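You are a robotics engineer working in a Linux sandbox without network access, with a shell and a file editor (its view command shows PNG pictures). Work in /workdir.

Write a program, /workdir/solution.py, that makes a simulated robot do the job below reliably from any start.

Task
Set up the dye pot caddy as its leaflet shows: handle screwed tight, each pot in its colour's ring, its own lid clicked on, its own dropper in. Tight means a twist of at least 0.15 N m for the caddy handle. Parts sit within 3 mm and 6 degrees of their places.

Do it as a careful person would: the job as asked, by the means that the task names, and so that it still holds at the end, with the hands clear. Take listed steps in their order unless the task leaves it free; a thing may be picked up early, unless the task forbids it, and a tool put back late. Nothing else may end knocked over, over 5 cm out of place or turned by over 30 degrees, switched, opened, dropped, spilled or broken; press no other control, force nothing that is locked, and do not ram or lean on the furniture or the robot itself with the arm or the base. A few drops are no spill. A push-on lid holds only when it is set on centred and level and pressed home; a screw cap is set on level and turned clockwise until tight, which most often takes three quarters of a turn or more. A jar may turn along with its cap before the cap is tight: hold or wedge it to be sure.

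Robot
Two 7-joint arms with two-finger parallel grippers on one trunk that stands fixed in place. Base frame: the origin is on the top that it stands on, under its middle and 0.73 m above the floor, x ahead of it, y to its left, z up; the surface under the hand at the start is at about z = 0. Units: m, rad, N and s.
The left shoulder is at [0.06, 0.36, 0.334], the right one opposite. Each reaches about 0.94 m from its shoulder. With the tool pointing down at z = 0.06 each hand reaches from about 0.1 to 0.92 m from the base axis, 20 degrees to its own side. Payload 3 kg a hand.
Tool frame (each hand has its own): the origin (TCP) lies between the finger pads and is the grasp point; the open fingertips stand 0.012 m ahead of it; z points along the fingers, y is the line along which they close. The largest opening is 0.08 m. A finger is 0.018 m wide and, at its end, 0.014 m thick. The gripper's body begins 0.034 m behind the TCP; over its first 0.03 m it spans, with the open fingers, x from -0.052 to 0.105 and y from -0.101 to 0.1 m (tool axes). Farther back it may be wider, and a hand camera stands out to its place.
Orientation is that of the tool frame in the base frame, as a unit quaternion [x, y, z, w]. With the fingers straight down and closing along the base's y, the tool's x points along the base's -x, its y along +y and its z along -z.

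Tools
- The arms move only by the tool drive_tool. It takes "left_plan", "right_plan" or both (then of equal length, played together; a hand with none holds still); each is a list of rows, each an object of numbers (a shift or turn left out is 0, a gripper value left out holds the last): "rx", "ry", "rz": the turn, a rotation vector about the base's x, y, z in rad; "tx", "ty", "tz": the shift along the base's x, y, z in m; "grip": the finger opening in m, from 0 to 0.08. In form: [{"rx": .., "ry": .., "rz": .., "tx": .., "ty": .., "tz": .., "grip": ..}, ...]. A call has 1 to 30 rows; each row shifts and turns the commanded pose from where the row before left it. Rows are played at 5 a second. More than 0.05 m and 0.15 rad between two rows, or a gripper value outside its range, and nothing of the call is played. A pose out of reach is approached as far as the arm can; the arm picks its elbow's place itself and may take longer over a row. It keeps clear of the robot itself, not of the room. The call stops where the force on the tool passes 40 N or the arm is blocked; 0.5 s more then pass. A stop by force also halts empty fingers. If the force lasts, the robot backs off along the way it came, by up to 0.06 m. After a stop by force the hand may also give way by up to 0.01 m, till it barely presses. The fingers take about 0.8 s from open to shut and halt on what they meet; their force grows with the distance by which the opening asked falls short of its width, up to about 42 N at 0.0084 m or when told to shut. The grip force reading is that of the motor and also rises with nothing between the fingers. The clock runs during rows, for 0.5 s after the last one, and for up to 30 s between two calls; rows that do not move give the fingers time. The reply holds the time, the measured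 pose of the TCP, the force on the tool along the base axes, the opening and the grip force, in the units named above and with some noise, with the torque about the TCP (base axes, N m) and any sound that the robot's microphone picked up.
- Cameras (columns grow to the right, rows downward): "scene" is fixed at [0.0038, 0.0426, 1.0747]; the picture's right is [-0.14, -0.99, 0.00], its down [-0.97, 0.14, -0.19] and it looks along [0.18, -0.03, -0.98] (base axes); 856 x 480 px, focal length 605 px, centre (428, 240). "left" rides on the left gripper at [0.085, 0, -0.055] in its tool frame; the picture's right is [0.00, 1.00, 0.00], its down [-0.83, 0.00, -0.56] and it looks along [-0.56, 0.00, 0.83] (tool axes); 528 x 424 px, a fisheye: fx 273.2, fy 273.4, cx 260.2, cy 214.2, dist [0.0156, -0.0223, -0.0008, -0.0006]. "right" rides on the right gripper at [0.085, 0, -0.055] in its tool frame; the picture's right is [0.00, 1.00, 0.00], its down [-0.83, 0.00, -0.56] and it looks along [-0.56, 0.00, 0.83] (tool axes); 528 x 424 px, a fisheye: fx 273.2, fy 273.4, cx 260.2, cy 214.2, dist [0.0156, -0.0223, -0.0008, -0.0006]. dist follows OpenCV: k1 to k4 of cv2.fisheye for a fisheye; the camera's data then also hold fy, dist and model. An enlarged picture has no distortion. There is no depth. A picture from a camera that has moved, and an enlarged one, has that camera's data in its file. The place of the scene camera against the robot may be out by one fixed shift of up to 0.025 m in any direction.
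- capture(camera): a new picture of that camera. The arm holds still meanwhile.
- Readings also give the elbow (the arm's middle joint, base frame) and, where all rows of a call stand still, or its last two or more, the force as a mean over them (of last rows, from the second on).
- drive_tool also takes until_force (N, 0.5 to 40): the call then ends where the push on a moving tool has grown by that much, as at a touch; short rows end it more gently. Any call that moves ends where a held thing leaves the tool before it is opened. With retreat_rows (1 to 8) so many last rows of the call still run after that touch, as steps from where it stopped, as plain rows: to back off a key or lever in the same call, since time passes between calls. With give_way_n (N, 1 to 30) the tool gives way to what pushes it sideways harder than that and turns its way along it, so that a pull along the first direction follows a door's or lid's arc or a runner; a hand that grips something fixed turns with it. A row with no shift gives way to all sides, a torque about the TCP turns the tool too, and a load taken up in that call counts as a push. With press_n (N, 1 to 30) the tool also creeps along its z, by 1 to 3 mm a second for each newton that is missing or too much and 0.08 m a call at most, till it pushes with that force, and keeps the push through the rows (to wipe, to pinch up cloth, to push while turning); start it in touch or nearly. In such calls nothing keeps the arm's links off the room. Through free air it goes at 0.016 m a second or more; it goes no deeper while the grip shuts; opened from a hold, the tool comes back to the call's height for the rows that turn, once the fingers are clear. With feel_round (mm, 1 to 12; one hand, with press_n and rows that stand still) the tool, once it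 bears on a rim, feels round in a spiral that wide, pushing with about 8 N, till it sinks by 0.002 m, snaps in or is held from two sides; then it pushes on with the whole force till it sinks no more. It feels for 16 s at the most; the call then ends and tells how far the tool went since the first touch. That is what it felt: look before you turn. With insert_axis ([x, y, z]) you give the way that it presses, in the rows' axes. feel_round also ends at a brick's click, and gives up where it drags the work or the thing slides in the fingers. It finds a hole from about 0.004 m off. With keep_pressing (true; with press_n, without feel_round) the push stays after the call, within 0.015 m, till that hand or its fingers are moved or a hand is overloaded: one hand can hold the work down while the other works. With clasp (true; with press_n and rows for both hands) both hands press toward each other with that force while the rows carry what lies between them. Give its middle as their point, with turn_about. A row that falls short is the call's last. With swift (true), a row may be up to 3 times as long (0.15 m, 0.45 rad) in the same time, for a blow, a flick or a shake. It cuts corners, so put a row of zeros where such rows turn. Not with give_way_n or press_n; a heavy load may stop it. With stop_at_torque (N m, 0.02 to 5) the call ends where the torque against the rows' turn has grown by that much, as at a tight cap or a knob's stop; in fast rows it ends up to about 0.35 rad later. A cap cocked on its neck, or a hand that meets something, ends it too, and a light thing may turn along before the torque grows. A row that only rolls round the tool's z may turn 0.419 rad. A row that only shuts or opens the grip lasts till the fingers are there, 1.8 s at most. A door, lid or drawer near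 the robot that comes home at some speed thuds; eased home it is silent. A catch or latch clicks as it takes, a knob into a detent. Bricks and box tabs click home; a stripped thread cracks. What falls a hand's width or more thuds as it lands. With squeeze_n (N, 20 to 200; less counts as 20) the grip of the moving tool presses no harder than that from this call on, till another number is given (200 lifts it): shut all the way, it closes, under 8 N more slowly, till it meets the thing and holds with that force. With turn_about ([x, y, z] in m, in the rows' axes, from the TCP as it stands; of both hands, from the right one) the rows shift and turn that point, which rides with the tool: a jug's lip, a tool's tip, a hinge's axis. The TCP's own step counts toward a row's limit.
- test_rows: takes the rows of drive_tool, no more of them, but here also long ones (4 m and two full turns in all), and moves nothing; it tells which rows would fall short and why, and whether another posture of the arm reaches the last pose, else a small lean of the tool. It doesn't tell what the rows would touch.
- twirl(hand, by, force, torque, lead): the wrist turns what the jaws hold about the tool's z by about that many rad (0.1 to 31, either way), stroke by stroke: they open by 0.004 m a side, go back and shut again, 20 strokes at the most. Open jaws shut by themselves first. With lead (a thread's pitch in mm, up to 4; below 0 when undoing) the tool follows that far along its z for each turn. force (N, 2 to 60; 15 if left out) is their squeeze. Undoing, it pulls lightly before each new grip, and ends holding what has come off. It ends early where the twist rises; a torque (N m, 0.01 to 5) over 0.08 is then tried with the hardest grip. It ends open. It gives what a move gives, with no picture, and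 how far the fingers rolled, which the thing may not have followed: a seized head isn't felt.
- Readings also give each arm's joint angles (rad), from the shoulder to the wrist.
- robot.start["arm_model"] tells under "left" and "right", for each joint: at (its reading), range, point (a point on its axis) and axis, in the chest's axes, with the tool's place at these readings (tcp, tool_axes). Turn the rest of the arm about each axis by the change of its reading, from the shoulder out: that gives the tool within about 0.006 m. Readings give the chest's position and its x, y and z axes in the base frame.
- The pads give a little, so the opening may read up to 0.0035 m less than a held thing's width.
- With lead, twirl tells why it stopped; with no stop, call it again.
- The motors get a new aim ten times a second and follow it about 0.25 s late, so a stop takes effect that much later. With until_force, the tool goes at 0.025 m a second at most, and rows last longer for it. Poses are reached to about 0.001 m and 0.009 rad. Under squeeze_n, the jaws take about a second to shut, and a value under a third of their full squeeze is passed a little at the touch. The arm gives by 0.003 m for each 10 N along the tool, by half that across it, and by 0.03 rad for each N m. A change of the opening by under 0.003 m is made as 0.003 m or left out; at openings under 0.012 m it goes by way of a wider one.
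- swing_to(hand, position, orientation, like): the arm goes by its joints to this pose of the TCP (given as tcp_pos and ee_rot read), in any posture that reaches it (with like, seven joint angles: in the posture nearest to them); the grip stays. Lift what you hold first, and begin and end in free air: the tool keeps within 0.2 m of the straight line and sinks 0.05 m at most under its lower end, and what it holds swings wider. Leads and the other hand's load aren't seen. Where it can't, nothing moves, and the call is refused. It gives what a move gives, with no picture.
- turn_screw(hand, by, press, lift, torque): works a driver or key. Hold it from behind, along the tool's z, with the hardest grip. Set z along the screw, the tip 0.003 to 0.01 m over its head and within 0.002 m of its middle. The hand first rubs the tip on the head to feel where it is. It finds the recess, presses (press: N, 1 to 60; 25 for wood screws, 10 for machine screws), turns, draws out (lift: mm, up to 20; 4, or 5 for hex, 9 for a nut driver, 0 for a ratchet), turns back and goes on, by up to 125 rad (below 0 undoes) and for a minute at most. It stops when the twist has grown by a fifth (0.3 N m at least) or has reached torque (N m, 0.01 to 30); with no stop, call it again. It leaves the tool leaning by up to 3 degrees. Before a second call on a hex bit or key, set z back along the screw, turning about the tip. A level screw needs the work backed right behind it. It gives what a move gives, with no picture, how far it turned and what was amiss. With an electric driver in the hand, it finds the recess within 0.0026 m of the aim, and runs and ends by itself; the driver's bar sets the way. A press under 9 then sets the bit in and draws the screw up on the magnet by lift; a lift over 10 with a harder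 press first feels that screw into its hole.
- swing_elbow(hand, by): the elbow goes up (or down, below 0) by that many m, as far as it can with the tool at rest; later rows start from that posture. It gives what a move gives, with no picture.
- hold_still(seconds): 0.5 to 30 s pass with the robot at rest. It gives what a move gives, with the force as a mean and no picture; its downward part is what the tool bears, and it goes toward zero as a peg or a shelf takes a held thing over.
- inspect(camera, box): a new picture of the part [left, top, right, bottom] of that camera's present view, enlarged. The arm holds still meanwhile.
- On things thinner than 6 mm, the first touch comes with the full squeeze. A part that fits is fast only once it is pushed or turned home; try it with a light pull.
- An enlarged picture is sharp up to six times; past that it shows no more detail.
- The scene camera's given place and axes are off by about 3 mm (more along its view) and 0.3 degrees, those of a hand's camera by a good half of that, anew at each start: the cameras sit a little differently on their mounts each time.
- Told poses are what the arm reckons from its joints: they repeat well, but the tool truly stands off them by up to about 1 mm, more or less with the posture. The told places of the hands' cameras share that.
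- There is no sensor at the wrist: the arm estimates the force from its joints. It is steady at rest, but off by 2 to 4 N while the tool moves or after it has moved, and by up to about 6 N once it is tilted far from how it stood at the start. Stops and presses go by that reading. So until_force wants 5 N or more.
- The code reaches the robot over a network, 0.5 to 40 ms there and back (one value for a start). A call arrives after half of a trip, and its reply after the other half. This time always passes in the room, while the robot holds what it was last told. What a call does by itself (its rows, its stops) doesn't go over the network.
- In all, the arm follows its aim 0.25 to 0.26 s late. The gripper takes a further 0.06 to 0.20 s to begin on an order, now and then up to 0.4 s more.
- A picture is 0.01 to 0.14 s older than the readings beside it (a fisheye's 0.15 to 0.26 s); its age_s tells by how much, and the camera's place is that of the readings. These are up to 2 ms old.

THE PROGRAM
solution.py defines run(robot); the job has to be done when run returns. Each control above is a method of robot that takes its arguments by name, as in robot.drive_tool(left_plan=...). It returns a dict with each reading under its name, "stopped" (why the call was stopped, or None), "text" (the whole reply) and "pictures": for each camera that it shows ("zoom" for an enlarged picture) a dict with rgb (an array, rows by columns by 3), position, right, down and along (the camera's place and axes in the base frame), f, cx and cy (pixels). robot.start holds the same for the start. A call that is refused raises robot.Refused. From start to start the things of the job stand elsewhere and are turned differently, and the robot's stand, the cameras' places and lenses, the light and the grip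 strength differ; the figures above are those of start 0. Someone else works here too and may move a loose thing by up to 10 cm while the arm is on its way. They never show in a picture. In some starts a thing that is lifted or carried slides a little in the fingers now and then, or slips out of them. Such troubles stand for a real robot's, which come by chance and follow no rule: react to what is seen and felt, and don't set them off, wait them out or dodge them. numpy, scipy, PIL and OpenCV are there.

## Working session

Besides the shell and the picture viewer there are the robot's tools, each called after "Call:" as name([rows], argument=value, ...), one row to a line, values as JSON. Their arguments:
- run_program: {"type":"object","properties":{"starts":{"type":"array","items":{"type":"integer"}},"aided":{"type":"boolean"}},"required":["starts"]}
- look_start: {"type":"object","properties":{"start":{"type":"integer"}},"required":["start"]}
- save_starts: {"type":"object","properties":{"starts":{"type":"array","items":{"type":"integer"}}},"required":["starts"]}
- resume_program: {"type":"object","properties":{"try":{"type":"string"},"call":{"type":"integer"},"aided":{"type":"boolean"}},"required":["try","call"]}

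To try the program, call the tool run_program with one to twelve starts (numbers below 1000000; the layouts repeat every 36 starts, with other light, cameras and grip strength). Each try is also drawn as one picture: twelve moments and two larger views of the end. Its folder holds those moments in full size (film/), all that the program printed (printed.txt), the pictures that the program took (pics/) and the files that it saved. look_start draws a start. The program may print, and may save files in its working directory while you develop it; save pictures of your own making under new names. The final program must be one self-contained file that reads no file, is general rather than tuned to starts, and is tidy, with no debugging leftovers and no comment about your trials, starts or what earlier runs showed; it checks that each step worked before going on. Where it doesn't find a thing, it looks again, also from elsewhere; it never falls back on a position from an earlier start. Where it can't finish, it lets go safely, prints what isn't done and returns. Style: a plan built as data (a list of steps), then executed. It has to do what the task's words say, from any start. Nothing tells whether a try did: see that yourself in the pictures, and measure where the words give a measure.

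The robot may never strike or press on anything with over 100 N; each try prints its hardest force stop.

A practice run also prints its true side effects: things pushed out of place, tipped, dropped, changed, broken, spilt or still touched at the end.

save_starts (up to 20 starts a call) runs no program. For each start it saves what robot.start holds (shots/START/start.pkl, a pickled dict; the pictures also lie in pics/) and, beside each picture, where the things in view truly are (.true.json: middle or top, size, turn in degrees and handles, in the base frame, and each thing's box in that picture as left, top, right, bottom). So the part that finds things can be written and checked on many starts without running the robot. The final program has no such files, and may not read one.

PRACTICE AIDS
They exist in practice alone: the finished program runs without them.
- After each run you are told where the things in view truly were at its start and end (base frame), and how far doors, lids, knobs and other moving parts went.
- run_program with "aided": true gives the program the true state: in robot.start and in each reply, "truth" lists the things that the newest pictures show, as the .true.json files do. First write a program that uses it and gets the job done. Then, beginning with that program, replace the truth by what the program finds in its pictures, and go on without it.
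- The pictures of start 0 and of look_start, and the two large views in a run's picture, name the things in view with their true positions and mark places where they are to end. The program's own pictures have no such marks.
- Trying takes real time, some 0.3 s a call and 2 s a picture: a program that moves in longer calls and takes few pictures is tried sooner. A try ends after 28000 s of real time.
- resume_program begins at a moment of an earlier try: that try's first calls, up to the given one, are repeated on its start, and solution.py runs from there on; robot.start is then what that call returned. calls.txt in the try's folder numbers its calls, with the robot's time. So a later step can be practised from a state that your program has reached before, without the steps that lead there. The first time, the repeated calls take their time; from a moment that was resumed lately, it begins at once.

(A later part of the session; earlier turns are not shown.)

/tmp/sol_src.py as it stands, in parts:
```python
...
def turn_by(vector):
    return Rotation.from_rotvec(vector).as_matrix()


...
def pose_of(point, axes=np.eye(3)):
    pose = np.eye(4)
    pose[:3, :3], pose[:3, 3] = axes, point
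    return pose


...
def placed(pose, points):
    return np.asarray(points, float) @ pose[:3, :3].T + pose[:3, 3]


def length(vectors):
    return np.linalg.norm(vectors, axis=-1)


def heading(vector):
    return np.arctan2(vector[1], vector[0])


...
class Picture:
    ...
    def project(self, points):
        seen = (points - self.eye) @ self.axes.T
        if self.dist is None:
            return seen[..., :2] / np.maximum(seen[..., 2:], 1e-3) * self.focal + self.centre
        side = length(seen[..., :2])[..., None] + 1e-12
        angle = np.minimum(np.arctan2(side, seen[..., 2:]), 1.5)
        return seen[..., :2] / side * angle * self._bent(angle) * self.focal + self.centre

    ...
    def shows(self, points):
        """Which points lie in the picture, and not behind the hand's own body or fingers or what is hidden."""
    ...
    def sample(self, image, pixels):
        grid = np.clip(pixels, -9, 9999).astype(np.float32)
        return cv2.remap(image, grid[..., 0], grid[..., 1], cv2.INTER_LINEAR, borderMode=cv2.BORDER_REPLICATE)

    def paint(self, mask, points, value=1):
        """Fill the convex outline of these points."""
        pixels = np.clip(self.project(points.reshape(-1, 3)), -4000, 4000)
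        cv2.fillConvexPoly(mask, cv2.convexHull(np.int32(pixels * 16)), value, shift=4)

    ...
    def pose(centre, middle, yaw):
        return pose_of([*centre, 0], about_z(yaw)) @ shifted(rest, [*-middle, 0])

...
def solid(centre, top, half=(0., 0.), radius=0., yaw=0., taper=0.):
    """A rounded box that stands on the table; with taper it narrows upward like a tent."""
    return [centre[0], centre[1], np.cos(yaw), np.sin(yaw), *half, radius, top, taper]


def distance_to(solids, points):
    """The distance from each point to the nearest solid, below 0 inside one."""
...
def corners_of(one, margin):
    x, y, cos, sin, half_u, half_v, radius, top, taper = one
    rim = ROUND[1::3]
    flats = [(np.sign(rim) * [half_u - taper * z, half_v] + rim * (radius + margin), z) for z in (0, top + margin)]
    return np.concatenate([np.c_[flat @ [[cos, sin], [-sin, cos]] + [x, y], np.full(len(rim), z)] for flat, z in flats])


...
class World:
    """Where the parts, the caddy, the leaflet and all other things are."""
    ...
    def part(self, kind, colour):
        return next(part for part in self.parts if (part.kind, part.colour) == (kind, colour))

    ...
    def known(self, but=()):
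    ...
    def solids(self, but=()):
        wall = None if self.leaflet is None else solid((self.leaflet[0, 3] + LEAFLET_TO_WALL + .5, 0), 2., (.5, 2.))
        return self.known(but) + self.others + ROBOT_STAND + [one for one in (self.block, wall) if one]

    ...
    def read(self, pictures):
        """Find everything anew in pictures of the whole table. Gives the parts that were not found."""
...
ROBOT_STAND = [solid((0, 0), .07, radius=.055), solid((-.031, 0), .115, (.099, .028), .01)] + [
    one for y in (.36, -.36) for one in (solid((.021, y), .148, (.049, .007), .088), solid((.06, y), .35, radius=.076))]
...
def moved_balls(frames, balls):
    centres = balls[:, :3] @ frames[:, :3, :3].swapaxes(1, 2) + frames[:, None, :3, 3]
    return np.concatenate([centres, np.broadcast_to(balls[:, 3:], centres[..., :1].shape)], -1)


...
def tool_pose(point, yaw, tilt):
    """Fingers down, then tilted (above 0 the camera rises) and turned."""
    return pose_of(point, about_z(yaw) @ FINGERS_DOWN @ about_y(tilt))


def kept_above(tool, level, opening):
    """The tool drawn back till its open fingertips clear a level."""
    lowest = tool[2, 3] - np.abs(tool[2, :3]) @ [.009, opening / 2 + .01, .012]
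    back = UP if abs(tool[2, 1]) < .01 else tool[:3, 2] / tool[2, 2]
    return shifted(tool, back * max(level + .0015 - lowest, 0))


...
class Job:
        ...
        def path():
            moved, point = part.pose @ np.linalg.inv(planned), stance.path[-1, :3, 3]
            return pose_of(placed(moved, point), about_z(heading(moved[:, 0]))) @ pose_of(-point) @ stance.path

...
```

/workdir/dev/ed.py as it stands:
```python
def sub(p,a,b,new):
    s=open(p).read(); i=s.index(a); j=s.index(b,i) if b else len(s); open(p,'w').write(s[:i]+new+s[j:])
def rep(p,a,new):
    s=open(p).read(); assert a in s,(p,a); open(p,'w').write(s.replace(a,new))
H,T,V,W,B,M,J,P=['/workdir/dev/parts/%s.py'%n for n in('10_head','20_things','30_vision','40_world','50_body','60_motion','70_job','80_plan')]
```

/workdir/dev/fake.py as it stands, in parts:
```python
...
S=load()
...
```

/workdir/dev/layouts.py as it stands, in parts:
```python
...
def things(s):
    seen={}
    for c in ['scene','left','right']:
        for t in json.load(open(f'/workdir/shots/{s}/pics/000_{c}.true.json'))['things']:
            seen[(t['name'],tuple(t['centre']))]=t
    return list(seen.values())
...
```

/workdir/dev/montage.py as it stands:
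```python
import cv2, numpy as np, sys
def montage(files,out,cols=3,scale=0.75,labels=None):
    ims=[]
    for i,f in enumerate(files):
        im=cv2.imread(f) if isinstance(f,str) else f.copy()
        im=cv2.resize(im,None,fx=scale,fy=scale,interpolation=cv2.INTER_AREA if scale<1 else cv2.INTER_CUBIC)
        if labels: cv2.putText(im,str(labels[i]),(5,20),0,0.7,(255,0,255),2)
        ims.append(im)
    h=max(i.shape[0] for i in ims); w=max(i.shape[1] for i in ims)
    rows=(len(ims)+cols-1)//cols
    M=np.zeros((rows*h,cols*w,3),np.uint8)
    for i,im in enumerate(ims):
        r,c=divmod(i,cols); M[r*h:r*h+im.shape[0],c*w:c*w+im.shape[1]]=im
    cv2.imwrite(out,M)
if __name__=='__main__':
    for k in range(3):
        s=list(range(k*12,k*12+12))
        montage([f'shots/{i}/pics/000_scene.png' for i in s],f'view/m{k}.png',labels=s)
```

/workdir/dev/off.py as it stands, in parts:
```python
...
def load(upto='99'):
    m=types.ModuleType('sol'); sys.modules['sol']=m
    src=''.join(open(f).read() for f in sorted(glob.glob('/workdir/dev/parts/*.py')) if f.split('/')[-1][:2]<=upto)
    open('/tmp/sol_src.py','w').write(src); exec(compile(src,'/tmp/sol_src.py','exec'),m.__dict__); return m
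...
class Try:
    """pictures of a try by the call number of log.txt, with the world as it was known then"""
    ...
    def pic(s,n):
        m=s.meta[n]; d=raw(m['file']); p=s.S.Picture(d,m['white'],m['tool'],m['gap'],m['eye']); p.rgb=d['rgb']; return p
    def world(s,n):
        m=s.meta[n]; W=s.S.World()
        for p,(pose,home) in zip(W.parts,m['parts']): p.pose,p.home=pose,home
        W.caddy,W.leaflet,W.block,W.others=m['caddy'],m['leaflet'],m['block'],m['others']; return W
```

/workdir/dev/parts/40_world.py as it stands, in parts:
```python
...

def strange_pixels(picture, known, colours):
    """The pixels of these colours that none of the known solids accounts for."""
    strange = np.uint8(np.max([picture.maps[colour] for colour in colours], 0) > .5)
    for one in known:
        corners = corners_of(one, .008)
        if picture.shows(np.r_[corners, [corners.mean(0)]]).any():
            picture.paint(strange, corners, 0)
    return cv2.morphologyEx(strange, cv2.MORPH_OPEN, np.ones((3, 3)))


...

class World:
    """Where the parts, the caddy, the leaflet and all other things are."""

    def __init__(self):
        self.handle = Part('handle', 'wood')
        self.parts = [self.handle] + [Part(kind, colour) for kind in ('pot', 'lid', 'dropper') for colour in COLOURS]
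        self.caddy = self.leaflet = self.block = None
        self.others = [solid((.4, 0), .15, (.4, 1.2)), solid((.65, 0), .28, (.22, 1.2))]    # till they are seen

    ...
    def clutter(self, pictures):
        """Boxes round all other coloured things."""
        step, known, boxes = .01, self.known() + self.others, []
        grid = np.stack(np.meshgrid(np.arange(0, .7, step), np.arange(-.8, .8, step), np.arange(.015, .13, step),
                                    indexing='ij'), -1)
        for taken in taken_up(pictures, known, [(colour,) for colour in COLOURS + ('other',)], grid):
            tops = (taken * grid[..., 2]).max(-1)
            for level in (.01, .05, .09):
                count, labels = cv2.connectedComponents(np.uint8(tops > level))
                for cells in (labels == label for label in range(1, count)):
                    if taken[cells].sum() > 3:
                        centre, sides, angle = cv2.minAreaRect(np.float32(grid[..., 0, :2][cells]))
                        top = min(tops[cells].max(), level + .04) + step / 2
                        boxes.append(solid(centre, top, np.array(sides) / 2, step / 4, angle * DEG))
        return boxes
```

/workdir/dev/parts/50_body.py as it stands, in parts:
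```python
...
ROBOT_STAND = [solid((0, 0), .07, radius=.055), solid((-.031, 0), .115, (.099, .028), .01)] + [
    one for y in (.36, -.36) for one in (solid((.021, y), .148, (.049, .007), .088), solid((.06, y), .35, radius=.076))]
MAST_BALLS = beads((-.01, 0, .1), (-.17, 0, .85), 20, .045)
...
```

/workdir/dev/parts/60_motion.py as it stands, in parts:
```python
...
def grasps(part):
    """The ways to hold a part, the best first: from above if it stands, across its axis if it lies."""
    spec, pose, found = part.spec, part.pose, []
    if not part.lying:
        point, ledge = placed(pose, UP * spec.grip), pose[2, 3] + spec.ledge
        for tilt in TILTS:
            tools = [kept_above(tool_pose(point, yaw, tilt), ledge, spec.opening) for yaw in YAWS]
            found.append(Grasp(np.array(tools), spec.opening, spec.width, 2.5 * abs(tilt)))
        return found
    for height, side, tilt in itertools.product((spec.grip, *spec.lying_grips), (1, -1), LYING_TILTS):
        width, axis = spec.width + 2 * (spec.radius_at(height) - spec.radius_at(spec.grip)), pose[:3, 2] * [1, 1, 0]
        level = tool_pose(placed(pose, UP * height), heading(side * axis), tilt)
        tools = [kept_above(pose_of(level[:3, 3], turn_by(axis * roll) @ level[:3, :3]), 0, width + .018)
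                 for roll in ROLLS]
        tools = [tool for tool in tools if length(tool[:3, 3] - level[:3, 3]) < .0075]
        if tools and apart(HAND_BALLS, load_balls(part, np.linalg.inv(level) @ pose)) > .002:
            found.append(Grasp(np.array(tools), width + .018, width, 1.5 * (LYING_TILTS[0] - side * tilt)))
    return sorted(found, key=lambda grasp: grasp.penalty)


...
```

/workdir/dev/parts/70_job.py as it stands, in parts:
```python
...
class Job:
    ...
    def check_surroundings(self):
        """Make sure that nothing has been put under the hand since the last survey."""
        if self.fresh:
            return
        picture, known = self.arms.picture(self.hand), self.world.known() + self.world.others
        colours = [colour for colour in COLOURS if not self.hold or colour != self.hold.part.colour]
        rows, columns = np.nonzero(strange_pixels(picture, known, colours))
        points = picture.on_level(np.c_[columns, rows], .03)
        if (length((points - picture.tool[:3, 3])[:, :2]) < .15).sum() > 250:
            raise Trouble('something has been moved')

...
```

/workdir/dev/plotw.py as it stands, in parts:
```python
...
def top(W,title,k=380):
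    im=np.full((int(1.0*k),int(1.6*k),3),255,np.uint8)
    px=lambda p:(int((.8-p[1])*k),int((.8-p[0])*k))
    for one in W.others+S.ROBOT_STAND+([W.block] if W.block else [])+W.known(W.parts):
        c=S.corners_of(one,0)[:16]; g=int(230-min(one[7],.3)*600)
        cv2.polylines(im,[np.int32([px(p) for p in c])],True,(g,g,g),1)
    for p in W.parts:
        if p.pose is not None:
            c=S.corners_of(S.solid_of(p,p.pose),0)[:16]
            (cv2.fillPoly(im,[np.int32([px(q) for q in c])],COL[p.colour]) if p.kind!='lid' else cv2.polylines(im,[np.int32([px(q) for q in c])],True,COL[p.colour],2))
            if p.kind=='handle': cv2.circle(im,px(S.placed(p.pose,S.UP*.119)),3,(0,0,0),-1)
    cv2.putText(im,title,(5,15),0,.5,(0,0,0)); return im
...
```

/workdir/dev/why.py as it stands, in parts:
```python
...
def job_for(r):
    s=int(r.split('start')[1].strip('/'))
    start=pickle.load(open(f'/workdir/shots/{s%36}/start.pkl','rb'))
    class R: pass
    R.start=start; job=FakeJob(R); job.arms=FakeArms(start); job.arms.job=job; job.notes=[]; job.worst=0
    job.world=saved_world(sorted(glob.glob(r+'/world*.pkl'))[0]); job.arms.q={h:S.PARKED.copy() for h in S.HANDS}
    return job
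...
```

View /workdir/view/a.png

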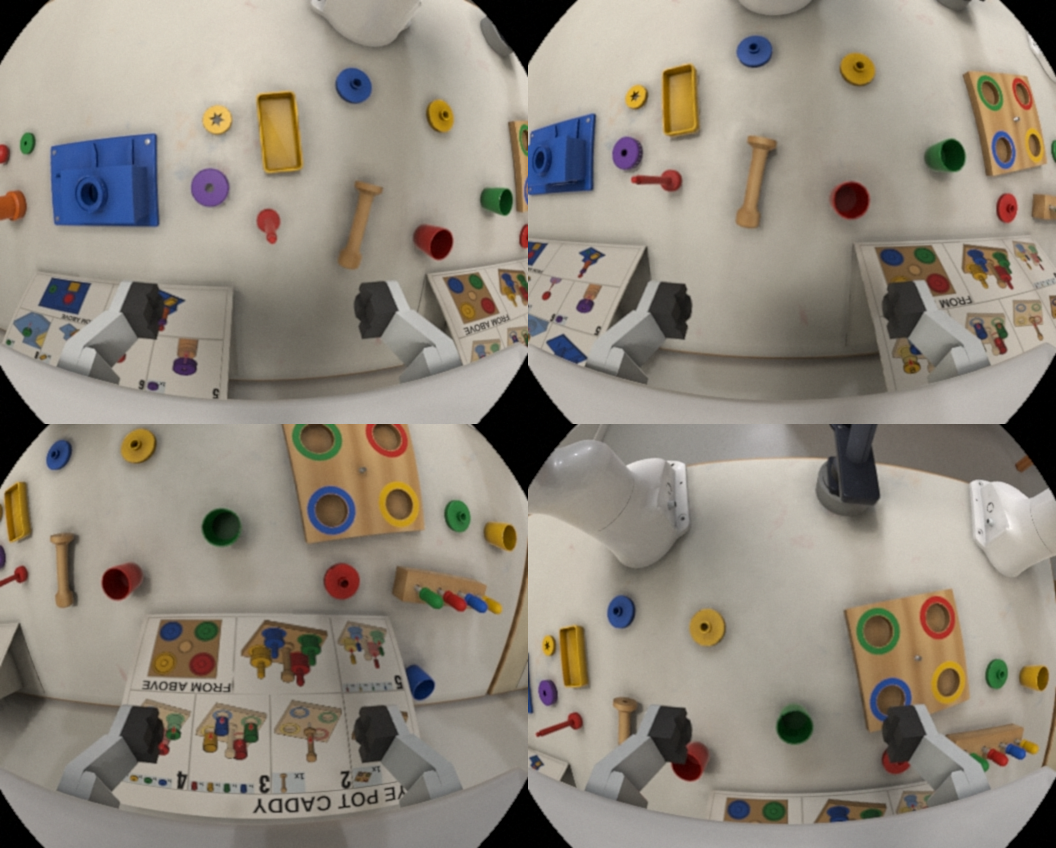

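```bash
cd /workdir && cat /tmp/fa.txt | tail -1; python dev/why.py runs/024_start120 handle wood | awk '$14>-0.012' ; echo; python dev/why.py runs/024_start142 handle wood | awk '$14>-0.012'
```

```text
142 [handle [ 0.23 -0.3 ]: ['lid:l+0'] the handle cannot be taken so that it fits its place] r+10 r-10 r+10 l+10 l-10 r-10 r-10 l-10 l+0 l-0 l-0 l+0 | swings 63 short 0 way 50 worst 1.4 t 47
l tilt 45 pen 0.0 h 0.119 handmax -0.013 n ik 1 best arm -0.013 hand -0.013 yaw -42 [ 1.63  1.48 -1.    0.82  1.24  2.    0.2 ] stances 0
r tilt 45 pen 0.0 h 0.119 handmax -0.013 n ik 1 best arm -0.013 hand -0.013 yaw -42 [ 1.2   0.46 -0.83  2.92  1.29  1.07 -0.25] stances 0
l tilt 35 pen 0.3 h 0.119 handmax -0.017 n ik 1 best arm -0.017 hand -0.017 yaw -42 [ 1.51  1.1  -0.38  1.19  0.62  1.51  0.26] stances 0
r tilt 35 pen 0.3 h 0.119 handmax -0.017 n ik 1 best arm -0.017 hand -0.017 yaw -42 [ 0.94 -1.65 -2.31  2.99 -1.71  1.56  1.55] stances 0
l tilt 35 pen 0.3 h 0.080 handmax -0.020 n ik 1 best arm -0.020 hand -0.020 yaw -42 [ 1.67  0.99 -0.56  1.5   0.94  1.43 -0.07] stances 0
r tilt 35 pen 0.3 h 0.080 handmax -0.020 n ik 1 best arm -0.020 hand -0.020 yaw -42 [ 1.96  0.66 -1.15  2.95  1.43  1.22  0.14] stances 0
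l tilt 25 pen 0.5 h 0.119 handmax -0.022 n ik 1 best arm -0.022 hand -0.022 yaw -42 [ 1.67  1.02 -0.51  1.41  0.69  1.29  0.2 ] stances 0
r tilt 25 pen 0.5 h 0.119 handmax -0.022 n ik 1 best arm -0.022 hand -0.022 yaw -42 [-0.1   0.53 -0.04  2.8  -2.16 -0.31 -3.55] stances 0
l tilt -25 pen 0.5 h 0.119 handmax -0.022 n ik 1 best arm -0.022 hand -0.022 yaw -222 [ 1.68  1.03 -0.53  1.41  0.7   1.3  -2.95] stances 0
r tilt -25 pen 0.5 h 0.119 handmax -0.022 n ik 1 best arm -0.022 hand -0.022 yaw -222 [ 0.1   0.53 -0.23  2.85 -1.94 -0.39 -0.64] stances 0
l tilt 25 pen 0.5 h 0.080 handmax -0.020 n ik 1 best arm -0.020 hand -0.020 yaw -42 [ 1.75  0.9  -0.56  1.68  0.97  1.19 -0.1 ] stances 0
l tilt -25 pen 0.5 h 0.080 handmax -0.020 n ik 1 best arm -0.020 hand -0.020 yaw -222 [ 1.55  0.82 -0.31  1.7   0.78  1.08 -3.16] stances 0
l tilt 25 pen 0.5 h 0.050 handmax -0.023 n ik 1 best arm -0.023 hand -0.023 yaw -42 [ 1.76  0.82 -0.5   1.8   0.94  1.11 -0.1 ] stances 0
l tilt -25 pen 0.5 h 0.050 handmax -0.023 n ik 1 best arm -0.023 hand -0.023 yaw -222 [ 1.78  0.83 -0.53  1.8   0.96  1.12 -3.25] stances 0
l tilt 12 pen 0.9 h 0.119 handmax -0.012 n ik 2 best arm -0.012 hand -0.012 yaw -42 [ 1.52  0.79 -0.26  1.75  0.76  0.8  -0.01] stances 0
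r tilt 12 pen 0.9 h 0.119 handmax -0.012 n ik 1 best arm -0.027 hand -0.027 yaw -42 [-0.45  0.41  0.35  2.93 -2.12  0.02 -3.55] stances 0
l tilt -12 pen 0.9 h 0.119 handmax -0.012 n ik 2 best arm -0.012 hand -0.012 yaw -222 [ 1.67  0.84 -0.43  1.73  0.9   0.88 -3.22] stances 0
r tilt -12 pen 0.9 h 0.119 handmax -0.012 n ik 1 best arm -0.027 hand -0.027 yaw -222 [-0.71  0.44  0.53  2.99 -1.97  0.12 -0.64] stances 0
l tilt 12 pen 0.9 h 0.080 handmax -0.021 n ik 1 best arm -0.021 hand -0.021 yaw -42 [ 1.72  0.76 -0.42  1.87  0.93  0.81 -0.1 ] stances 0
l tilt -12 pen 0.9 h 0.080 handmax -0.021 n ik 1 best arm -0.021 hand -0.021 yaw -222 [ 1.74  0.77 -0.44  1.87  0.95  0.82 -3.25] stances 0
l tilt 12 pen 0.9 h 0.050 handmax -0.021 n ik 1 best arm -0.021 hand -0.021 yaw -42 [ 1.73  0.7  -0.37  1.97  0.93  0.74 -0.1 ] stances 0
r tilt 12 pen 0.9 h 0.050 handmax -0.021 n ik 1 best arm -0.021 hand -0.021 yaw -42 [ 0.97  0.5  -0.44  2.79 -2.14 -0.39 -2.86] stances 0
l tilt -12 pen 0.9 h 0.050 handmax -0.021 n ik 1 best arm -0.021 hand -0.021 yaw -222 [ 1.75  0.71 -0.39  1.97  0.95  0.75 -3.25] stances 0
r tilt -12 pen 0.9 h 0.050 handmax -0.021 n ik 1 best arm -0.021 hand -0.021 yaw -222 [ 0.96  0.49 -0.44  2.79 -2.15 -0.39  0.29] stances 0
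l tilt 0 pen 1.2 h 0.119 handmax -0.017 n ik 1 best arm -0.017 hand -0.017 yaw -42 [ 1.65  0.77 -0.32  1.87  0.92  0.54 -0.1 ] stances 0
r tilt 0 pen 1.2 h 0.119 handmax -0.017 n ik 1 best arm -0.017 hand -0.017 yaw -42 [ 1.31  0.57 -0.84  2.77 -2.16 -0.4  -2.89] stances 0
l tilt 0 pen 1.2 h 0.119 handmax -0.017 n ik 1 best arm -0.017 hand -0.017 yaw -222 [ 1.67  0.77 -0.34  1.87  0.94  0.55 -3.25] stances 0
r tilt 0 pen 1.2 h 0.119 handmax -0.017 n ik 1 best arm -0.017 hand -0.017 yaw -222 [ 1.31  0.56 -0.84  2.77 -2.17 -0.39  0.26] stances 0
l tilt 0 pen 1.2 h 0.080 handmax -0.021 n ik 1 best arm -0.021 hand -0.021 yaw -42 [ 0.12  1.62  1.31  1.95 -1.66  1.09  1.34] stances 0
r tilt 0 pen 1.2 h 0.080 handmax -0.021 n ik 1 best arm -0.021 hand -0.021 yaw -42 [ 1.43  0.55 -0.8   2.8  -2.11 -0.4  -2.8 ] stances 0
l tilt 0 pen 1.2 h 0.080 handmax -0.021 n ik 1 best arm -0.021 hand -0.021 yaw -222 [ 1.85  0.75 -0.47  1.97  1.11  0.56 -3.34] stances 0
r tilt 0 pen 1.2 h 0.080 handmax -0.021 n ik 1 best arm -0.021 hand -0.021 yaw -222 [ 0.3   0.54  0.75  2.78  2.17 -0.38 -3.55] stances 0
l tilt 0 pen 1.2 h 0.050 handmax 0.004 n ik 2 best arm 0.004 hand 0.004 yaw -42 [ 1.19  0.63  0.23  2.11  1.24  0.3  -0.55] stances 0
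r tilt 0 pen 1.2 h 0.050 handmax 0.004 n ik 2 best arm 0.004 hand 0.004 yaw -42 [ 2.18  0.32 -0.95  2.98  0.75  0.65  1.16] stances 0
l tilt 0 pen 1.2 h 0.050 handmax 0.004 n ik 2 best arm 0.004 hand 0.004 yaw -222 [ 0.88  0.7   0.54  2.15  0.9   0.14 -3.49] stances 0
r tilt 0 pen 1.2 h 0.050 handmax 0.004 n ik 2 best arm 0.004 hand 0.004 yaw -222 [ 2.19  0.32 -0.96  2.98  0.77  0.65 -1.99] stances 0
l tilt -12 pen 1.5 h 0.119 handmax -0.020 n ik 1 best arm -0.020 hand -0.020 yaw -42 [ 1.81  0.79 -0.4   1.93  1.21  0.32 -0.28] stances 0
r tilt -12 pen 1.5 h 0.119 handmax -0.020 n ik 1 best arm -0.020 hand -0.020 yaw -42 [ 1.72  0.67 -1.01  2.79 -2.16 -0.39 -2.68] stances 0
l tilt 12 pen 1.5 h 0.119 handmax -0.020 n ik 1 best arm -0.020 hand -0.020 yaw -222 [ 0.19  1.45  1.2   1.92 -1.78  0.89 -1.66] stances 0
r tilt 12 pen 1.5 h 0.119 handmax -0.020 n ik 1 best arm -0.020 hand -0.020 yaw -222 [ 0.72  0.48  0.4   2.78  2.17 -0.39 -3.49] stances 0
l tilt -12 pen 1.5 h 0.080 handmax -0.021 n ik 1 best arm -0.021 hand -0.021 yaw -42 [ 0.09  1.64  1.3   2.04 -1.95  1.08  1.52] stances 0
l tilt 12 pen 1.5 h 0.080 handmax -0.021 n ik 1 best arm -0.021 hand -0.021 yaw -222 [ 0.11  1.56  1.26  2.04 -1.91  1.01 -1.6 ] stances 0
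l tilt -12 pen 1.5 h 0.050 handmax -0.015 n ik 2 best arm -0.015 hand -0.015 yaw -42 [ 0.13  1.45  1.21  2.11 -1.89  0.93  1.64] stances 0
r tilt -12 pen 1.5 h 0.050 handmax -0.015 n ik 1 best arm -0.029 hand -0.029 yaw -42 [ 1.39  0.24 -0.52  2.98 -2.02  0.1  -2.65] stances 0
l tilt 12 pen 1.5 h 0.050 handmax -0.015 n ik 2 best arm -0.015 hand -0.015 yaw -222 [ 0.16  1.37  1.17  2.1  -1.85  0.86 -1.48] stances 0
r tilt 12 pen 1.5 h 0.050 handmax -0.015 n ik 1 best arm -0.029 hand -0.029 yaw -222 [ 2.08  0.41 -0.36  2.93  2.19  0.01 -2.86] stances 0
l tilt -25 pen 1.8 h 0.080 handmax -0.020 n ik 1 best arm -0.020 hand -0.020 yaw -42 [ 1.4   0.74 -0.15  1.87 -2.07 -0.07 -3.55] stances 0
l tilt 25 pen 1.8 h 0.080 handmax -0.020 n ik 1 best arm -0.020 hand -0.020 yaw -222 [ 0.19  1.35  1.14  2.09 -2.13  0.88 -1.27] stances 0
l tilt -25 pen 1.8 h 0.050 handmax -0.010 n ik 2 best arm -0.010 hand -0.010 yaw -42 [ 1.31  0.68 -0.01  1.97 -2.11  0.03 -3.55] stances 0
r tilt -25 pen 1.8 h 0.050 handmax -0.010 n ik 2 best arm -0.010 hand -0.010 yaw -42 [-0.79  1.61  1.15  2.99 -1.83  2.02 -3.37] stances 0
l tilt 25 pen 1.8 h 0.050 handmax -0.010 n ik 2 best arm -0.010 hand -0.010 yaw -222 [ 0.14  1.4   1.18  2.18 -2.19  0.96 -1.24] stances 0
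r tilt 25 pen 1.8 h 0.050 handmax -0.010 n ik 2 best arm -0.010 hand -0.010 yaw -222 [-0.78  1.57  1.16  2.98 -1.81  1.99 -0.22] stances 0

r tilt 45 pen 0.0 h 0.119 handmax -0.008 n ik 1 best arm -0.008 hand -0.008 yaw -93 [ 0.89  1.22 -1.15  2.88  1.62  1.87 -0.34] stances 0
r tilt 35 pen 0.3 h 0.119 handmax -0.013 n ik 1 best arm -0.013 hand -0.013 yaw -93 [ 0.99  0.95 -1.19  2.97  1.65  1.49 -0.25] stances 0
r tilt 35 pen 0.3 h 0.080 handmax -0.017 n ik 1 best arm -0.017 hand -0.017 yaw -93 [ 1.36  1.36 -1.19  2.94  1.7   1.92  0.11] stances 0
r tilt 25 pen 0.5 h 0.119 handmax -0.018 n ik 1 best arm -0.018 hand -0.018 yaw -93 [-1.66  0.77  1.04  2.79  2.13 -0.35 -1.18] stances 0
r tilt -25 pen 0.5 h 0.119 handmax -0.018 n ik 1 best arm -0.018 hand -0.018 yaw 87 [-0.81  0.54 -0.23  2.82 -2.01 -0.4  -0.58] stances 0
r tilt 12 pen 0.9 h 0.119 handmax -0.009 n ik 1 best arm -0.024 hand -0.024 yaw -93 [-1.28  0.4   0.27  2.92 -2.13 -0.01 -3.55] stances 0
r tilt -12 pen 0.9 h 0.119 handmax -0.009 n ik 1 best arm -0.024 hand -0.024 yaw 87 [-1.65  0.44  0.53  2.99 -1.92  0.13 -0.73] stances 0
l tilt 12 pen 0.9 h 0.050 handmax -0.021 n ik 1 best arm -0.021 hand -0.021 yaw -93 [ 1.71  1.55 -1.22  0.76  1.38  1.67 -0.67] stances 0
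r tilt 12 pen 0.9 h 0.050 handmax -0.021 n ik 1 best arm -0.021 hand -0.021 yaw -93 [ 0.04  0.5  -0.45  2.78 -2.17 -0.39 -2.86] stances 0
l tilt -12 pen 0.9 h 0.050 handmax -0.021 n ik 1 best arm -0.021 hand -0.021 yaw 87 [ 1.27  1.24  0.05  0.84  0.13  1.35 -3.55] stances 0
r tilt -12 pen 0.9 h 0.050 handmax -0.021 n ik 1 best arm -0.021 hand -0.021 yaw 87 [ 0.04  0.5  -0.44  2.78 -2.18 -0.39  0.29] stances 0
r tilt 0 pen 1.2 h 0.119 handmax -0.014 n ik 2 best arm -0.014 hand -0.014 yaw -93 [ 0.39  0.57 -0.85  2.77 -2.17 -0.4  -2.92] stances 0
r tilt 0 pen 1.2 h 0.119 handmax -0.014 n ik 2 best arm -0.014 hand -0.014 yaw 87 [ 0.39  0.57 -0.85  2.77 -2.18 -0.4   0.23] stances 0
l tilt 0 pen 1.2 h 0.080 handmax -0.020 n ik 1 best arm -0.020 hand -0.020 yaw -93 [ 1.56  1.24 -0.49  0.97  0.79  1.19 -0.64] stances 0
r tilt 0 pen 1.2 h 0.080 handmax -0.020 n ik 1 best arm -0.020 hand -0.020 yaw -93 [ 0.51  0.56 -0.81  2.8  -2.11 -0.4  -2.83] stances 0
l tilt 0 pen 1.2 h 0.080 handmax -0.020 n ik 1 best arm -0.020 hand -0.020 yaw 87 [ 1.2   1.18  0.17  1.    0.1   1.06 -3.55] stances 0
r tilt 0 pen 1.2 h 0.080 handmax -0.020 n ik 1 best arm -0.020 hand -0.020 yaw 87 [-0.65  0.54  0.76  2.79  2.13 -0.39 -3.55] stances 0
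l tilt 0 pen 1.2 h 0.050 handmax 0.003 n ik 2 best arm 0.003 hand 0.003 yaw -93 [ 1.38  1.17 -0.27  1.02  0.77  1.3  -0.73] stances 0
r tilt 0 pen 1.2 h 0.050 handmax 0.003 n ik 2 best arm 0.003 hand 0.003 yaw -93 [ 1.71  0.81 -1.18  2.92  1.22  1.08  0.83] stances 0
l tilt 0 pen 1.2 h 0.050 handmax 0.003 n ik 2 best arm 0.003 hand 0.003 yaw 87 [ 0.88  1.24  0.59  1.06 -0.1   1.16 -3.55] stances 0
r tilt 0 pen 1.2 h 0.050 handmax 0.003 n ik 2 best arm 0.003 hand 0.003 yaw 87 [ 1.73  0.84 -1.19  2.92  1.24  1.11 -2.32] stances 0
l tilt -12 pen 1.5 h 0.119 handmax -0.017 n ik 1 best arm -0.017 hand -0.017 yaw -93 [ 1.5   1.22 -0.34  0.98  0.79  0.95 -0.67] stances 0
r tilt -12 pen 1.5 h 0.119 handmax -0.017 n ik 1 best arm -0.017 hand -0.017 yaw -93 [ 0.82  0.69 -1.04  2.8  -2.1  -0.4  -2.77] stances 0
l tilt 12 pen 1.5 h 0.119 handmax -0.017 n ik 1 best arm -0.017 hand -0.017 yaw 87 [ 1.14  1.21  0.29  1.03  0.06  0.83 -3.55] stances 0
r tilt 12 pen 1.5 h 0.119 handmax -0.017 n ik 1 best arm -0.017 hand -0.017 yaw 87 [-0.14  0.47  0.34  2.78  2.2  -0.37 -3.55] stances 0
l tilt -12 pen 1.5 h 0.080 handmax -0.020 n ik 1 best arm -0.020 hand -0.020 yaw -93 [ 1.55  1.08 -0.35  1.26  0.86  0.86 -0.79] stances 0
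l tilt 12 pen 1.5 h 0.080 handmax -0.020 n ik 1 best arm -0.020 hand -0.020 yaw 87 [ 1.04  1.08  0.36  1.31  0.01  0.69 -3.55] stances 0
l tilt -12 pen 1.5 h 0.050 handmax -0.018 n ik 1 best arm -0.018 hand -0.018 yaw -93 [ 1.54  0.99 -0.31  1.43  0.85  0.79 -0.85] stances 0
l tilt 12 pen 1.5 h 0.050 handmax -0.018 n ik 1 best arm -0.018 hand -0.018 yaw 87 [ 0.96  1.    0.4   1.49 -0.02  0.61 -3.55] stances 0
l tilt -25 pen 1.8 h 0.080 handmax -0.020 n ik 1 best arm -0.020 hand -0.020 yaw -93 [ 1.61  1.03 -0.38  1.42  1.23  0.67 -1.09] stances 0
l tilt 25 pen 1.8 h 0.080 handmax -0.020 n ik 1 best arm -0.020 hand -0.020 yaw 87 [ 0.86  1.08  0.54  1.52 -0.1   0.34 -3.55] stances 0
l tilt -25 pen 1.8 h 0.050 handmax -0.016 n ik 1 best arm -0.016 hand -0.016 yaw -93 [ 1.52  0.93 -0.24  1.56  1.17  0.57 -1.15] stances 0
r tilt -25 pen 1.8 h 0.050 handmax -0.016 n ik 1 best arm -0.016 hand -0.016 yaw -93 [-1.57  1.22  1.22  2.98 -1.67  1.64 -3.34] stances 0
l tilt 25 pen 1.8 h 0.050 handmax -0.016 n ik 1 best arm -0.016 hand -0.016 yaw 87 [ 0.79  1.03  0.56  1.66 -0.12  0.28 -3.55] stances 0
r tilt 25 pen 1.8 h 0.050 handmax -0.016 n ik 1 best arm -0.016 hand -0.016 yaw 87 [-1.64  1.39  1.19  2.99 -1.75  1.81 -0.22] stances 0
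```

```bash
cd /workdir && cat > /tmp/t.py <<'EOF'
import sys; sys.path.insert(0,'/workdir/dev')
from why import *
np.set_printoptions(precision=3,suppress=True,linewidth=150)
for r in ('120','142'):
    job=job_for('runs/024_start'+r); part=job.world.handle; pose=part.pose; axis=pose[:3,2]*[1,1,0]
    rest=[s for s in job.world.solids([part]) if s not in S.ROBOT_STAND]
    for h in (.035,.05,.08,.09):
      for roll in (20,24,27,30):
        for tilt in (0,):
            level=S.tool_pose(S.placed(pose,S.UP*h),S.heading(axis),tilt*S.DEG)
            T=S.kept_above(S.pose_of(level[:3,3],S.turn_by(axis*roll*S.DEG)@level[:3,:3]),0,.021+.014)
            b=S.moved_balls(T[None],np.r_[S.HAND_BALLS])[0]
            print(r,h,roll,'back %.4f table %.3f stand %.3f rest %.3f'%(S.length(T[:3,3]-level[:3,3]),(b[:,2]-b[:,3]).min(),(S.distance_to(S.ROBOT_STAND,b[:,:3])-b[:,3]).min(),(S.distance_to(rest,b[:,:3])-b[:,3]).min()))
EOF
python /tmp/t.py
```

```text
120 0.035 20 back 0.0016 table 0.020 stand -0.057 rest 0.081
120 0.035 24 back 0.0032 table 0.015 stand -0.062 rest 0.086
120 0.035 27 back 0.0044 table 0.010 stand -0.066 rest 0.091
120 0.035 30 back 0.0057 table 0.006 stand -0.069 rest 0.095
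120 0.05 20 back 0.0021 table 0.020 stand -0.066 rest 0.069
120 0.05 24 back 0.0038 table 0.015 stand -0.072 rest 0.076
120 0.05 27 back 0.0050 table 0.010 stand -0.076 rest 0.081
120 0.05 30 back 0.0063 table 0.006 stand -0.079 rest 0.086
120 0.08 20 back 0.0032 table 0.020 stand -0.067 rest 0.051
120 0.08 24 back 0.0049 table 0.015 stand -0.074 rest 0.058
120 0.08 27 back 0.0062 table 0.010 stand -0.079 rest 0.064
120 0.08 30 back 0.0075 table 0.006 stand -0.084 rest 0.070
120 0.09 20 back 0.0036 table 0.020 stand -0.067 rest 0.046
120 0.09 24 back 0.0053 table 0.015 stand -0.074 rest 0.054
120 0.09 27 back 0.0066 table 0.010 stand -0.079 rest 0.060
120 0.09 30 back 0.0079 table 0.006 stand -0.084 rest 0.067
142 0.035 20 back 0.0019 table 0.020 stand -0.067 rest 0.070
142 0.035 24 back 0.0035 table 0.015 stand -0.073 rest 0.074
142 0.035 27 back 0.0048 table 0.010 stand -0.077 rest 0.076
142 0.035 30 back 0.0060 table 0.006 stand -0.081 rest 0.079
142 0.05 20 back 0.0024 table 0.020 stand -0.067 rest 0.074
142 0.05 24 back 0.0041 table 0.015 stand -0.074 rest 0.078
142 0.05 27 back 0.0054 table 0.010 stand -0.079 rest 0.080
142 0.05 30 back 0.0066 table 0.006 stand -0.084 rest 0.083
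142 0.08 20 back 0.0036 table 0.020 stand -0.067 rest 0.088
142 0.08 24 back 0.0053 table 0.015 stand -0.074 rest 0.091
142 0.08 27 back 0.0065 table 0.010 stand -0.079 rest 0.093
142 0.08 30 back 0.0079 table 0.006 stand -0.084 rest 0.096
142 0.09 20 back 0.0039 table 0.020 stand -0.067 rest 0.094
142 0.09 24 back 0.0056 table 0.015 stand -0.074 rest 0.097
142 0.09 27 back 0.0069 table 0.010 stand -0.079 rest 0.099
142 0.09 30 back 0.0083 table 0.006 stand -0.084 rest 0.101
```

```bash
cd /workdir && sed -i 's/for roll in (20,24,27,30)/for roll in (-27,-30,-32)/; s/for h in (.035,.05,.08,.09)/for h in (.035,.05,.08)/' /tmp/t.py && python /tmp/t.py; python - <<'EOF'
import sys; sys.path.insert(0,'/workdir/dev')
from layouts import things
import numpy as np
for s in range(36):
    h=[t for t in things(s) if t['name']=='caddy handle'][0]; a=np.radians(h['yaw']); c=np.array(h['centre'][:2])
    d=min(np.linalg.norm(c+u*np.array([np.cos(a),np.sin(a)])-[.06,-.36]) for u in np.linspace(-.067,.067,20))
    if d<.24: print(s,c,h['yaw'],round(d,3))
EOF
```

```text
120 0.035 -27 back 0.0044 table 0.010 stand 0.002 rest 0.049
120 0.035 -30 back 0.0057 table 0.006 stand 0.007 rest 0.048
120 0.035 -32 back 0.0065 table 0.003 stand 0.010 rest 0.048
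120 0.05 -27 back 0.0050 table 0.010 stand -0.002 rest 0.035
120 0.05 -30 back 0.0063 table 0.006 stand 0.003 rest 0.034
120 0.05 -32 back 0.0071 table 0.003 stand 0.007 rest 0.033
120 0.08 -27 back 0.0062 table 0.010 stand -0.003 rest 0.006
120 0.08 -30 back 0.0075 table 0.006 stand 0.002 rest 0.005
120 0.08 -32 back 0.0084 table 0.003 stand 0.005 rest 0.004
142 0.035 -27 back 0.0048 table 0.010 stand -0.001 rest 0.004
142 0.035 -30 back 0.0060 table 0.006 stand 0.004 rest 0.004
142 0.035 -32 back 0.0069 table 0.003 stand 0.008 rest 0.003
142 0.05 -27 back 0.0054 table 0.010 stand -0.002 rest 0.012
142 0.05 -30 back 0.0066 table 0.006 stand 0.003 rest 0.012
142 0.05 -32 back 0.0075 table 0.003 stand 0.006 rest 0.012
142 0.08 -27 back 0.0065 table 0.010 stand -0.002 rest 0.035
142 0.08 -30 back 0.0079 table 0.006 stand 0.003 rest 0.033
142 0.08 -32 back 0.0087 table 0.003 stand 0.007 rest 0.030
3 [ 0.348 -0.43 ] 3.0 0.233
5 [ 0.175 -0.198] -45.0 0.196
12 [ 0.162 -0.228] -42.0 0.166
21 [ 0.139 -0.192] 91.0 0.129
23 [ 0.279 -0.253] -96.0 0.216
26 [ 0.103 -0.115] 146.0 0.23
27 [ 0.163 -0.189] 20.0 0.153
28 [ 0.297 -0.279] 179.0 0.189
33 [ 0.145 -0.096] -151.0 0.233
34 [ 0.226 -0.365] -93.0 0.166
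```

```bash
cd /workdir && cp -r dev/parts dev/parts_023 && python - <<'EOF'
import sys; sys.path.insert(0,'dev')
from ed import *
sub(W,'def strange_pixels','class World','''def accounted_for(picture, known):
    """The pixels that the known solids may cover."""
    mask = np.zeros(picture.size[::-1], np.uint8)
    for corners in (corners_of(one, .008) for one in known):
        if picture.shows(np.r_[corners, [corners.mean(0)]]).any():
            picture.paint(mask, corners)
    return mask


def strange_pixels(picture, accounted, colours):
    """The pixels of these colours that are not accounted for."""
    strange = np.uint8(np.max([picture.maps[colour] for colour in colours], 0) > .5) & ~accounted
    return cv2.morphologyEx(strange, cv2.MORPH_OPEN, np.ones((3, 3)))


def taken_up(pictures, known, palettes, points):
    """For each set of colours: which points lie on strange pixels in all pictures that show them from nearby."""
    votes, vetoes = np.zeros((2, len(palettes), *points.shape[:-1]))
    for picture in pictures:
        accounted, pixels = accounted_for(picture, known), picture.project(points).reshape(len(points), -1, 2)
        shown, near = picture.shows(points), length(points - picture.eye) < .6
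        for vote, veto, colours in zip(votes, vetoes, palettes):
            strange = cv2.dilate(strange_pixels(picture, accounted, colours), np.ones((5, 5)))
            strange, hidden = (picture.sample(mask, pixels).reshape(shown.shape) > 0 for mask in (strange, accounted))
            vote += shown & strange
            veto += (shown & ~strange & ~hidden) * np.where(near, 9, .6)
    return votes > vetoes + .5


''')
rep(W,"step, known, boxes = .01, self.known() + self.others, []","step, known, boxes = .01, self.known() + self.others + ROBOT_STAND, []")
rep(J,"strange_pixels(picture, known, colours)","strange_pixels(picture, accounted_for(picture, known), colours)")
rep(B,"solid((.021, y), .148, (.049, .007), .088), solid((.06, y), .35, radius=.076)","solid((.021, y), .144, (.049, .007), .084), solid((.06, y), .35, radius=.072)")
rep(M,"0, width + .018)","0, width + .014)"); rep(M,"width + .018, width","width + .014, width"); rep(M,"< .0075]","< .008]")
EOF
cat > dev/resurvey.py <<'EOF'
# re-read the first survey of tries with the present code; writes world000.pkl (sorts first)
import sys; sys.path.insert(0,'/workdir/dev')
from off import *
S=load()
for r in sys.argv[1:]:
    T=Try(S,r.split('/')[1]); ns=[]
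    for n,m in T.meta.items():
        if m['by']!='look_round': break
        ns.append(n)
    W=S.World(); miss=W.read([T.pic(n) for n in ns])
    pickle.dump({'parts':[(p.pose,p.home) for p in W.parts],'caddy':W.caddy,'leaflet':W.leaflet,'block':W.block,'others':W.others},open(T.R+'/world000.pkl','wb'))
    print(r,[str(p) for p in miss],len(W.others))
EOF
(OMP_NUM_THREADS=1 python dev/resurvey.py runs/024_start{115,119,120} &); OMP_NUM_THREADS=1 python dev/resurvey.py runs/024_start{127,137,118}; sleep 3
sed -i 's/g=int(230-min(one\[7\],.3)\*600)/g=(160,160,160) if one[7]<.03 else (0,160,0) if one[7]<.06 else (200,100,0) if one[7]<.1 else (0,0,200)/; s/True,(g,g,g),1)/True,g,1)/' dev/plotw.py; python dev/plotw.py runs/024_start{115,119,120,127,137,118}
```

```text
runs/024_start115 [] 33
runs/024_start119 [] 43
runs/024_start120 [] 28
runs/024_start127 [] 31
runs/024_start137 [] 31
runs/024_start118 [] 49
```

View /workdir/view/w.png

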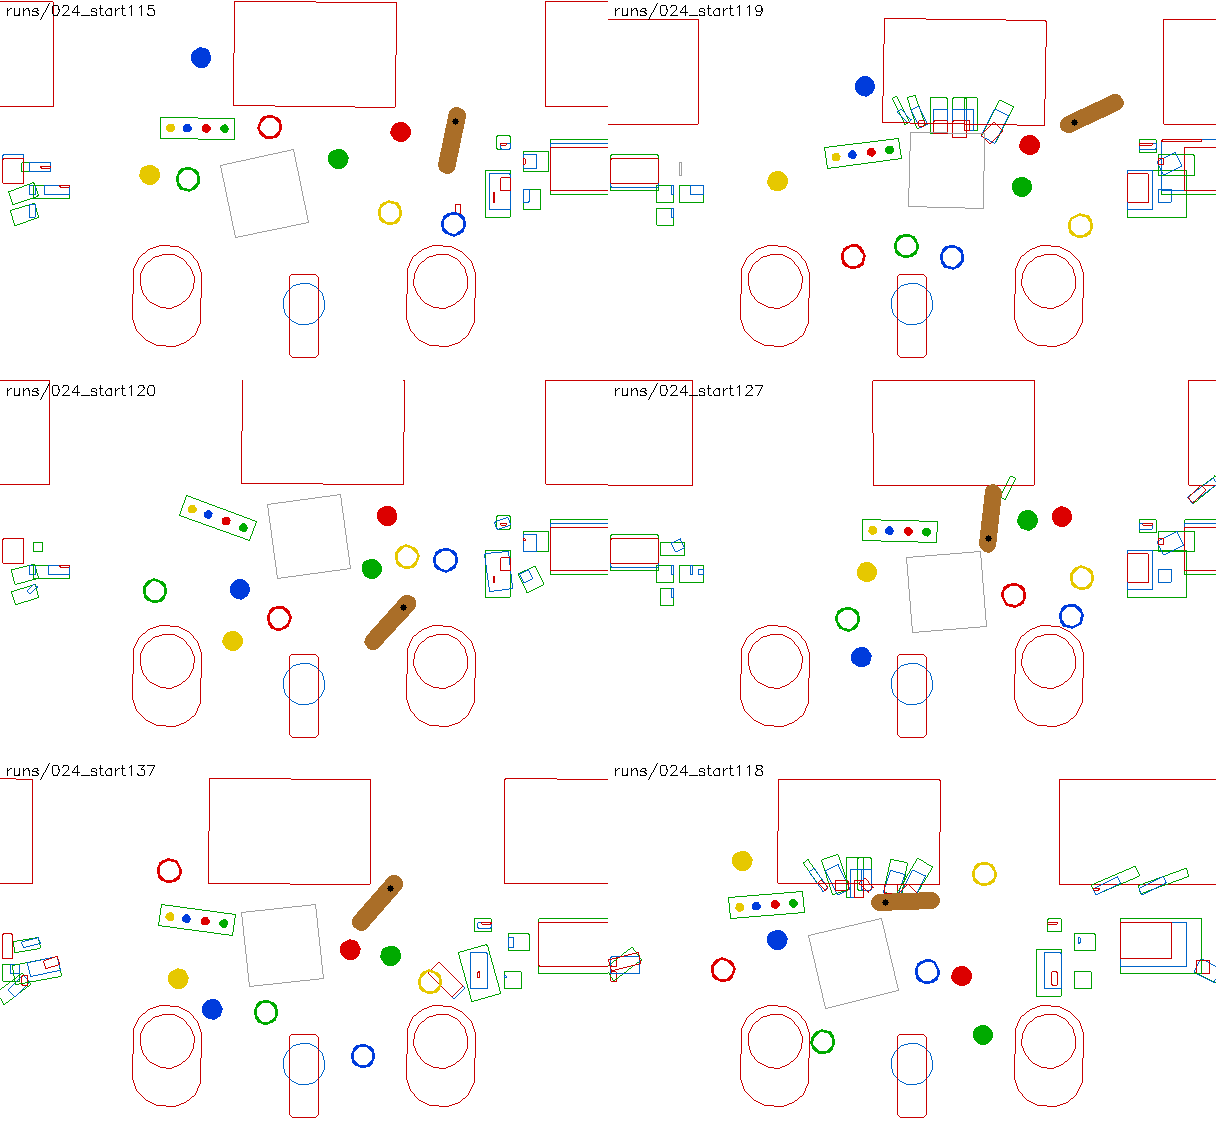

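```bash
cd /workdir && python - <<'EOF'
import sys; sys.path.insert(0,'dev')
from ed import *
sub(W,'def taken_up','class World','''def taken_up(pictures, known, palettes, points):
    """For each set of colours: which points lie on strange pixels in most pictures, and on bare ones in no near one."""
    votes, views = np.zeros((len(palettes), *points.shape[:-1])), 0
    for picture in pictures:
        accounted, pixels = accounted_for(picture, known), picture.project(points).reshape(len(points), -1, 2)
        shown = picture.shows(points)
        plain = shown & (length(points - picture.eye) < .6) & (picture.sample(accounted, pixels).reshape(shown.shape) == 0)
        views += shown
        for vote, colours in zip(votes, palettes):
            strange = cv2.dilate(strange_pixels(picture, accounted, colours), np.ones((5, 5)))
            vote += np.where(picture.sample(strange, pixels).reshape(shown.shape), shown, plain * -len(pictures))
    return votes > .7 * views


''')
EOF
(OMP_NUM_THREADS=1 python dev/resurvey.py runs/024_start{115,119,120,142,112,139} &); OMP_NUM_THREADS=1 python dev/resurvey.py runs/024_start{127,137,118,143,123,117}; sleep 5;  python dev/plotw.py runs/024_start{115,119,120,127,137,118}
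```

```text
runs/024_start115 [] 29
runs/024_start119 [] 23
runs/024_start120 [] 28
runs/024_start142 [] 24
runs/024_start112 [] 23
runs/024_start139 [] 26
runs/024_start127 [] 24
runs/024_start137 [] 28
runs/024_start118 [] 26
runs/024_start143 [] 27
runs/024_start123 [] 29
runs/024_start117 [] 31
```

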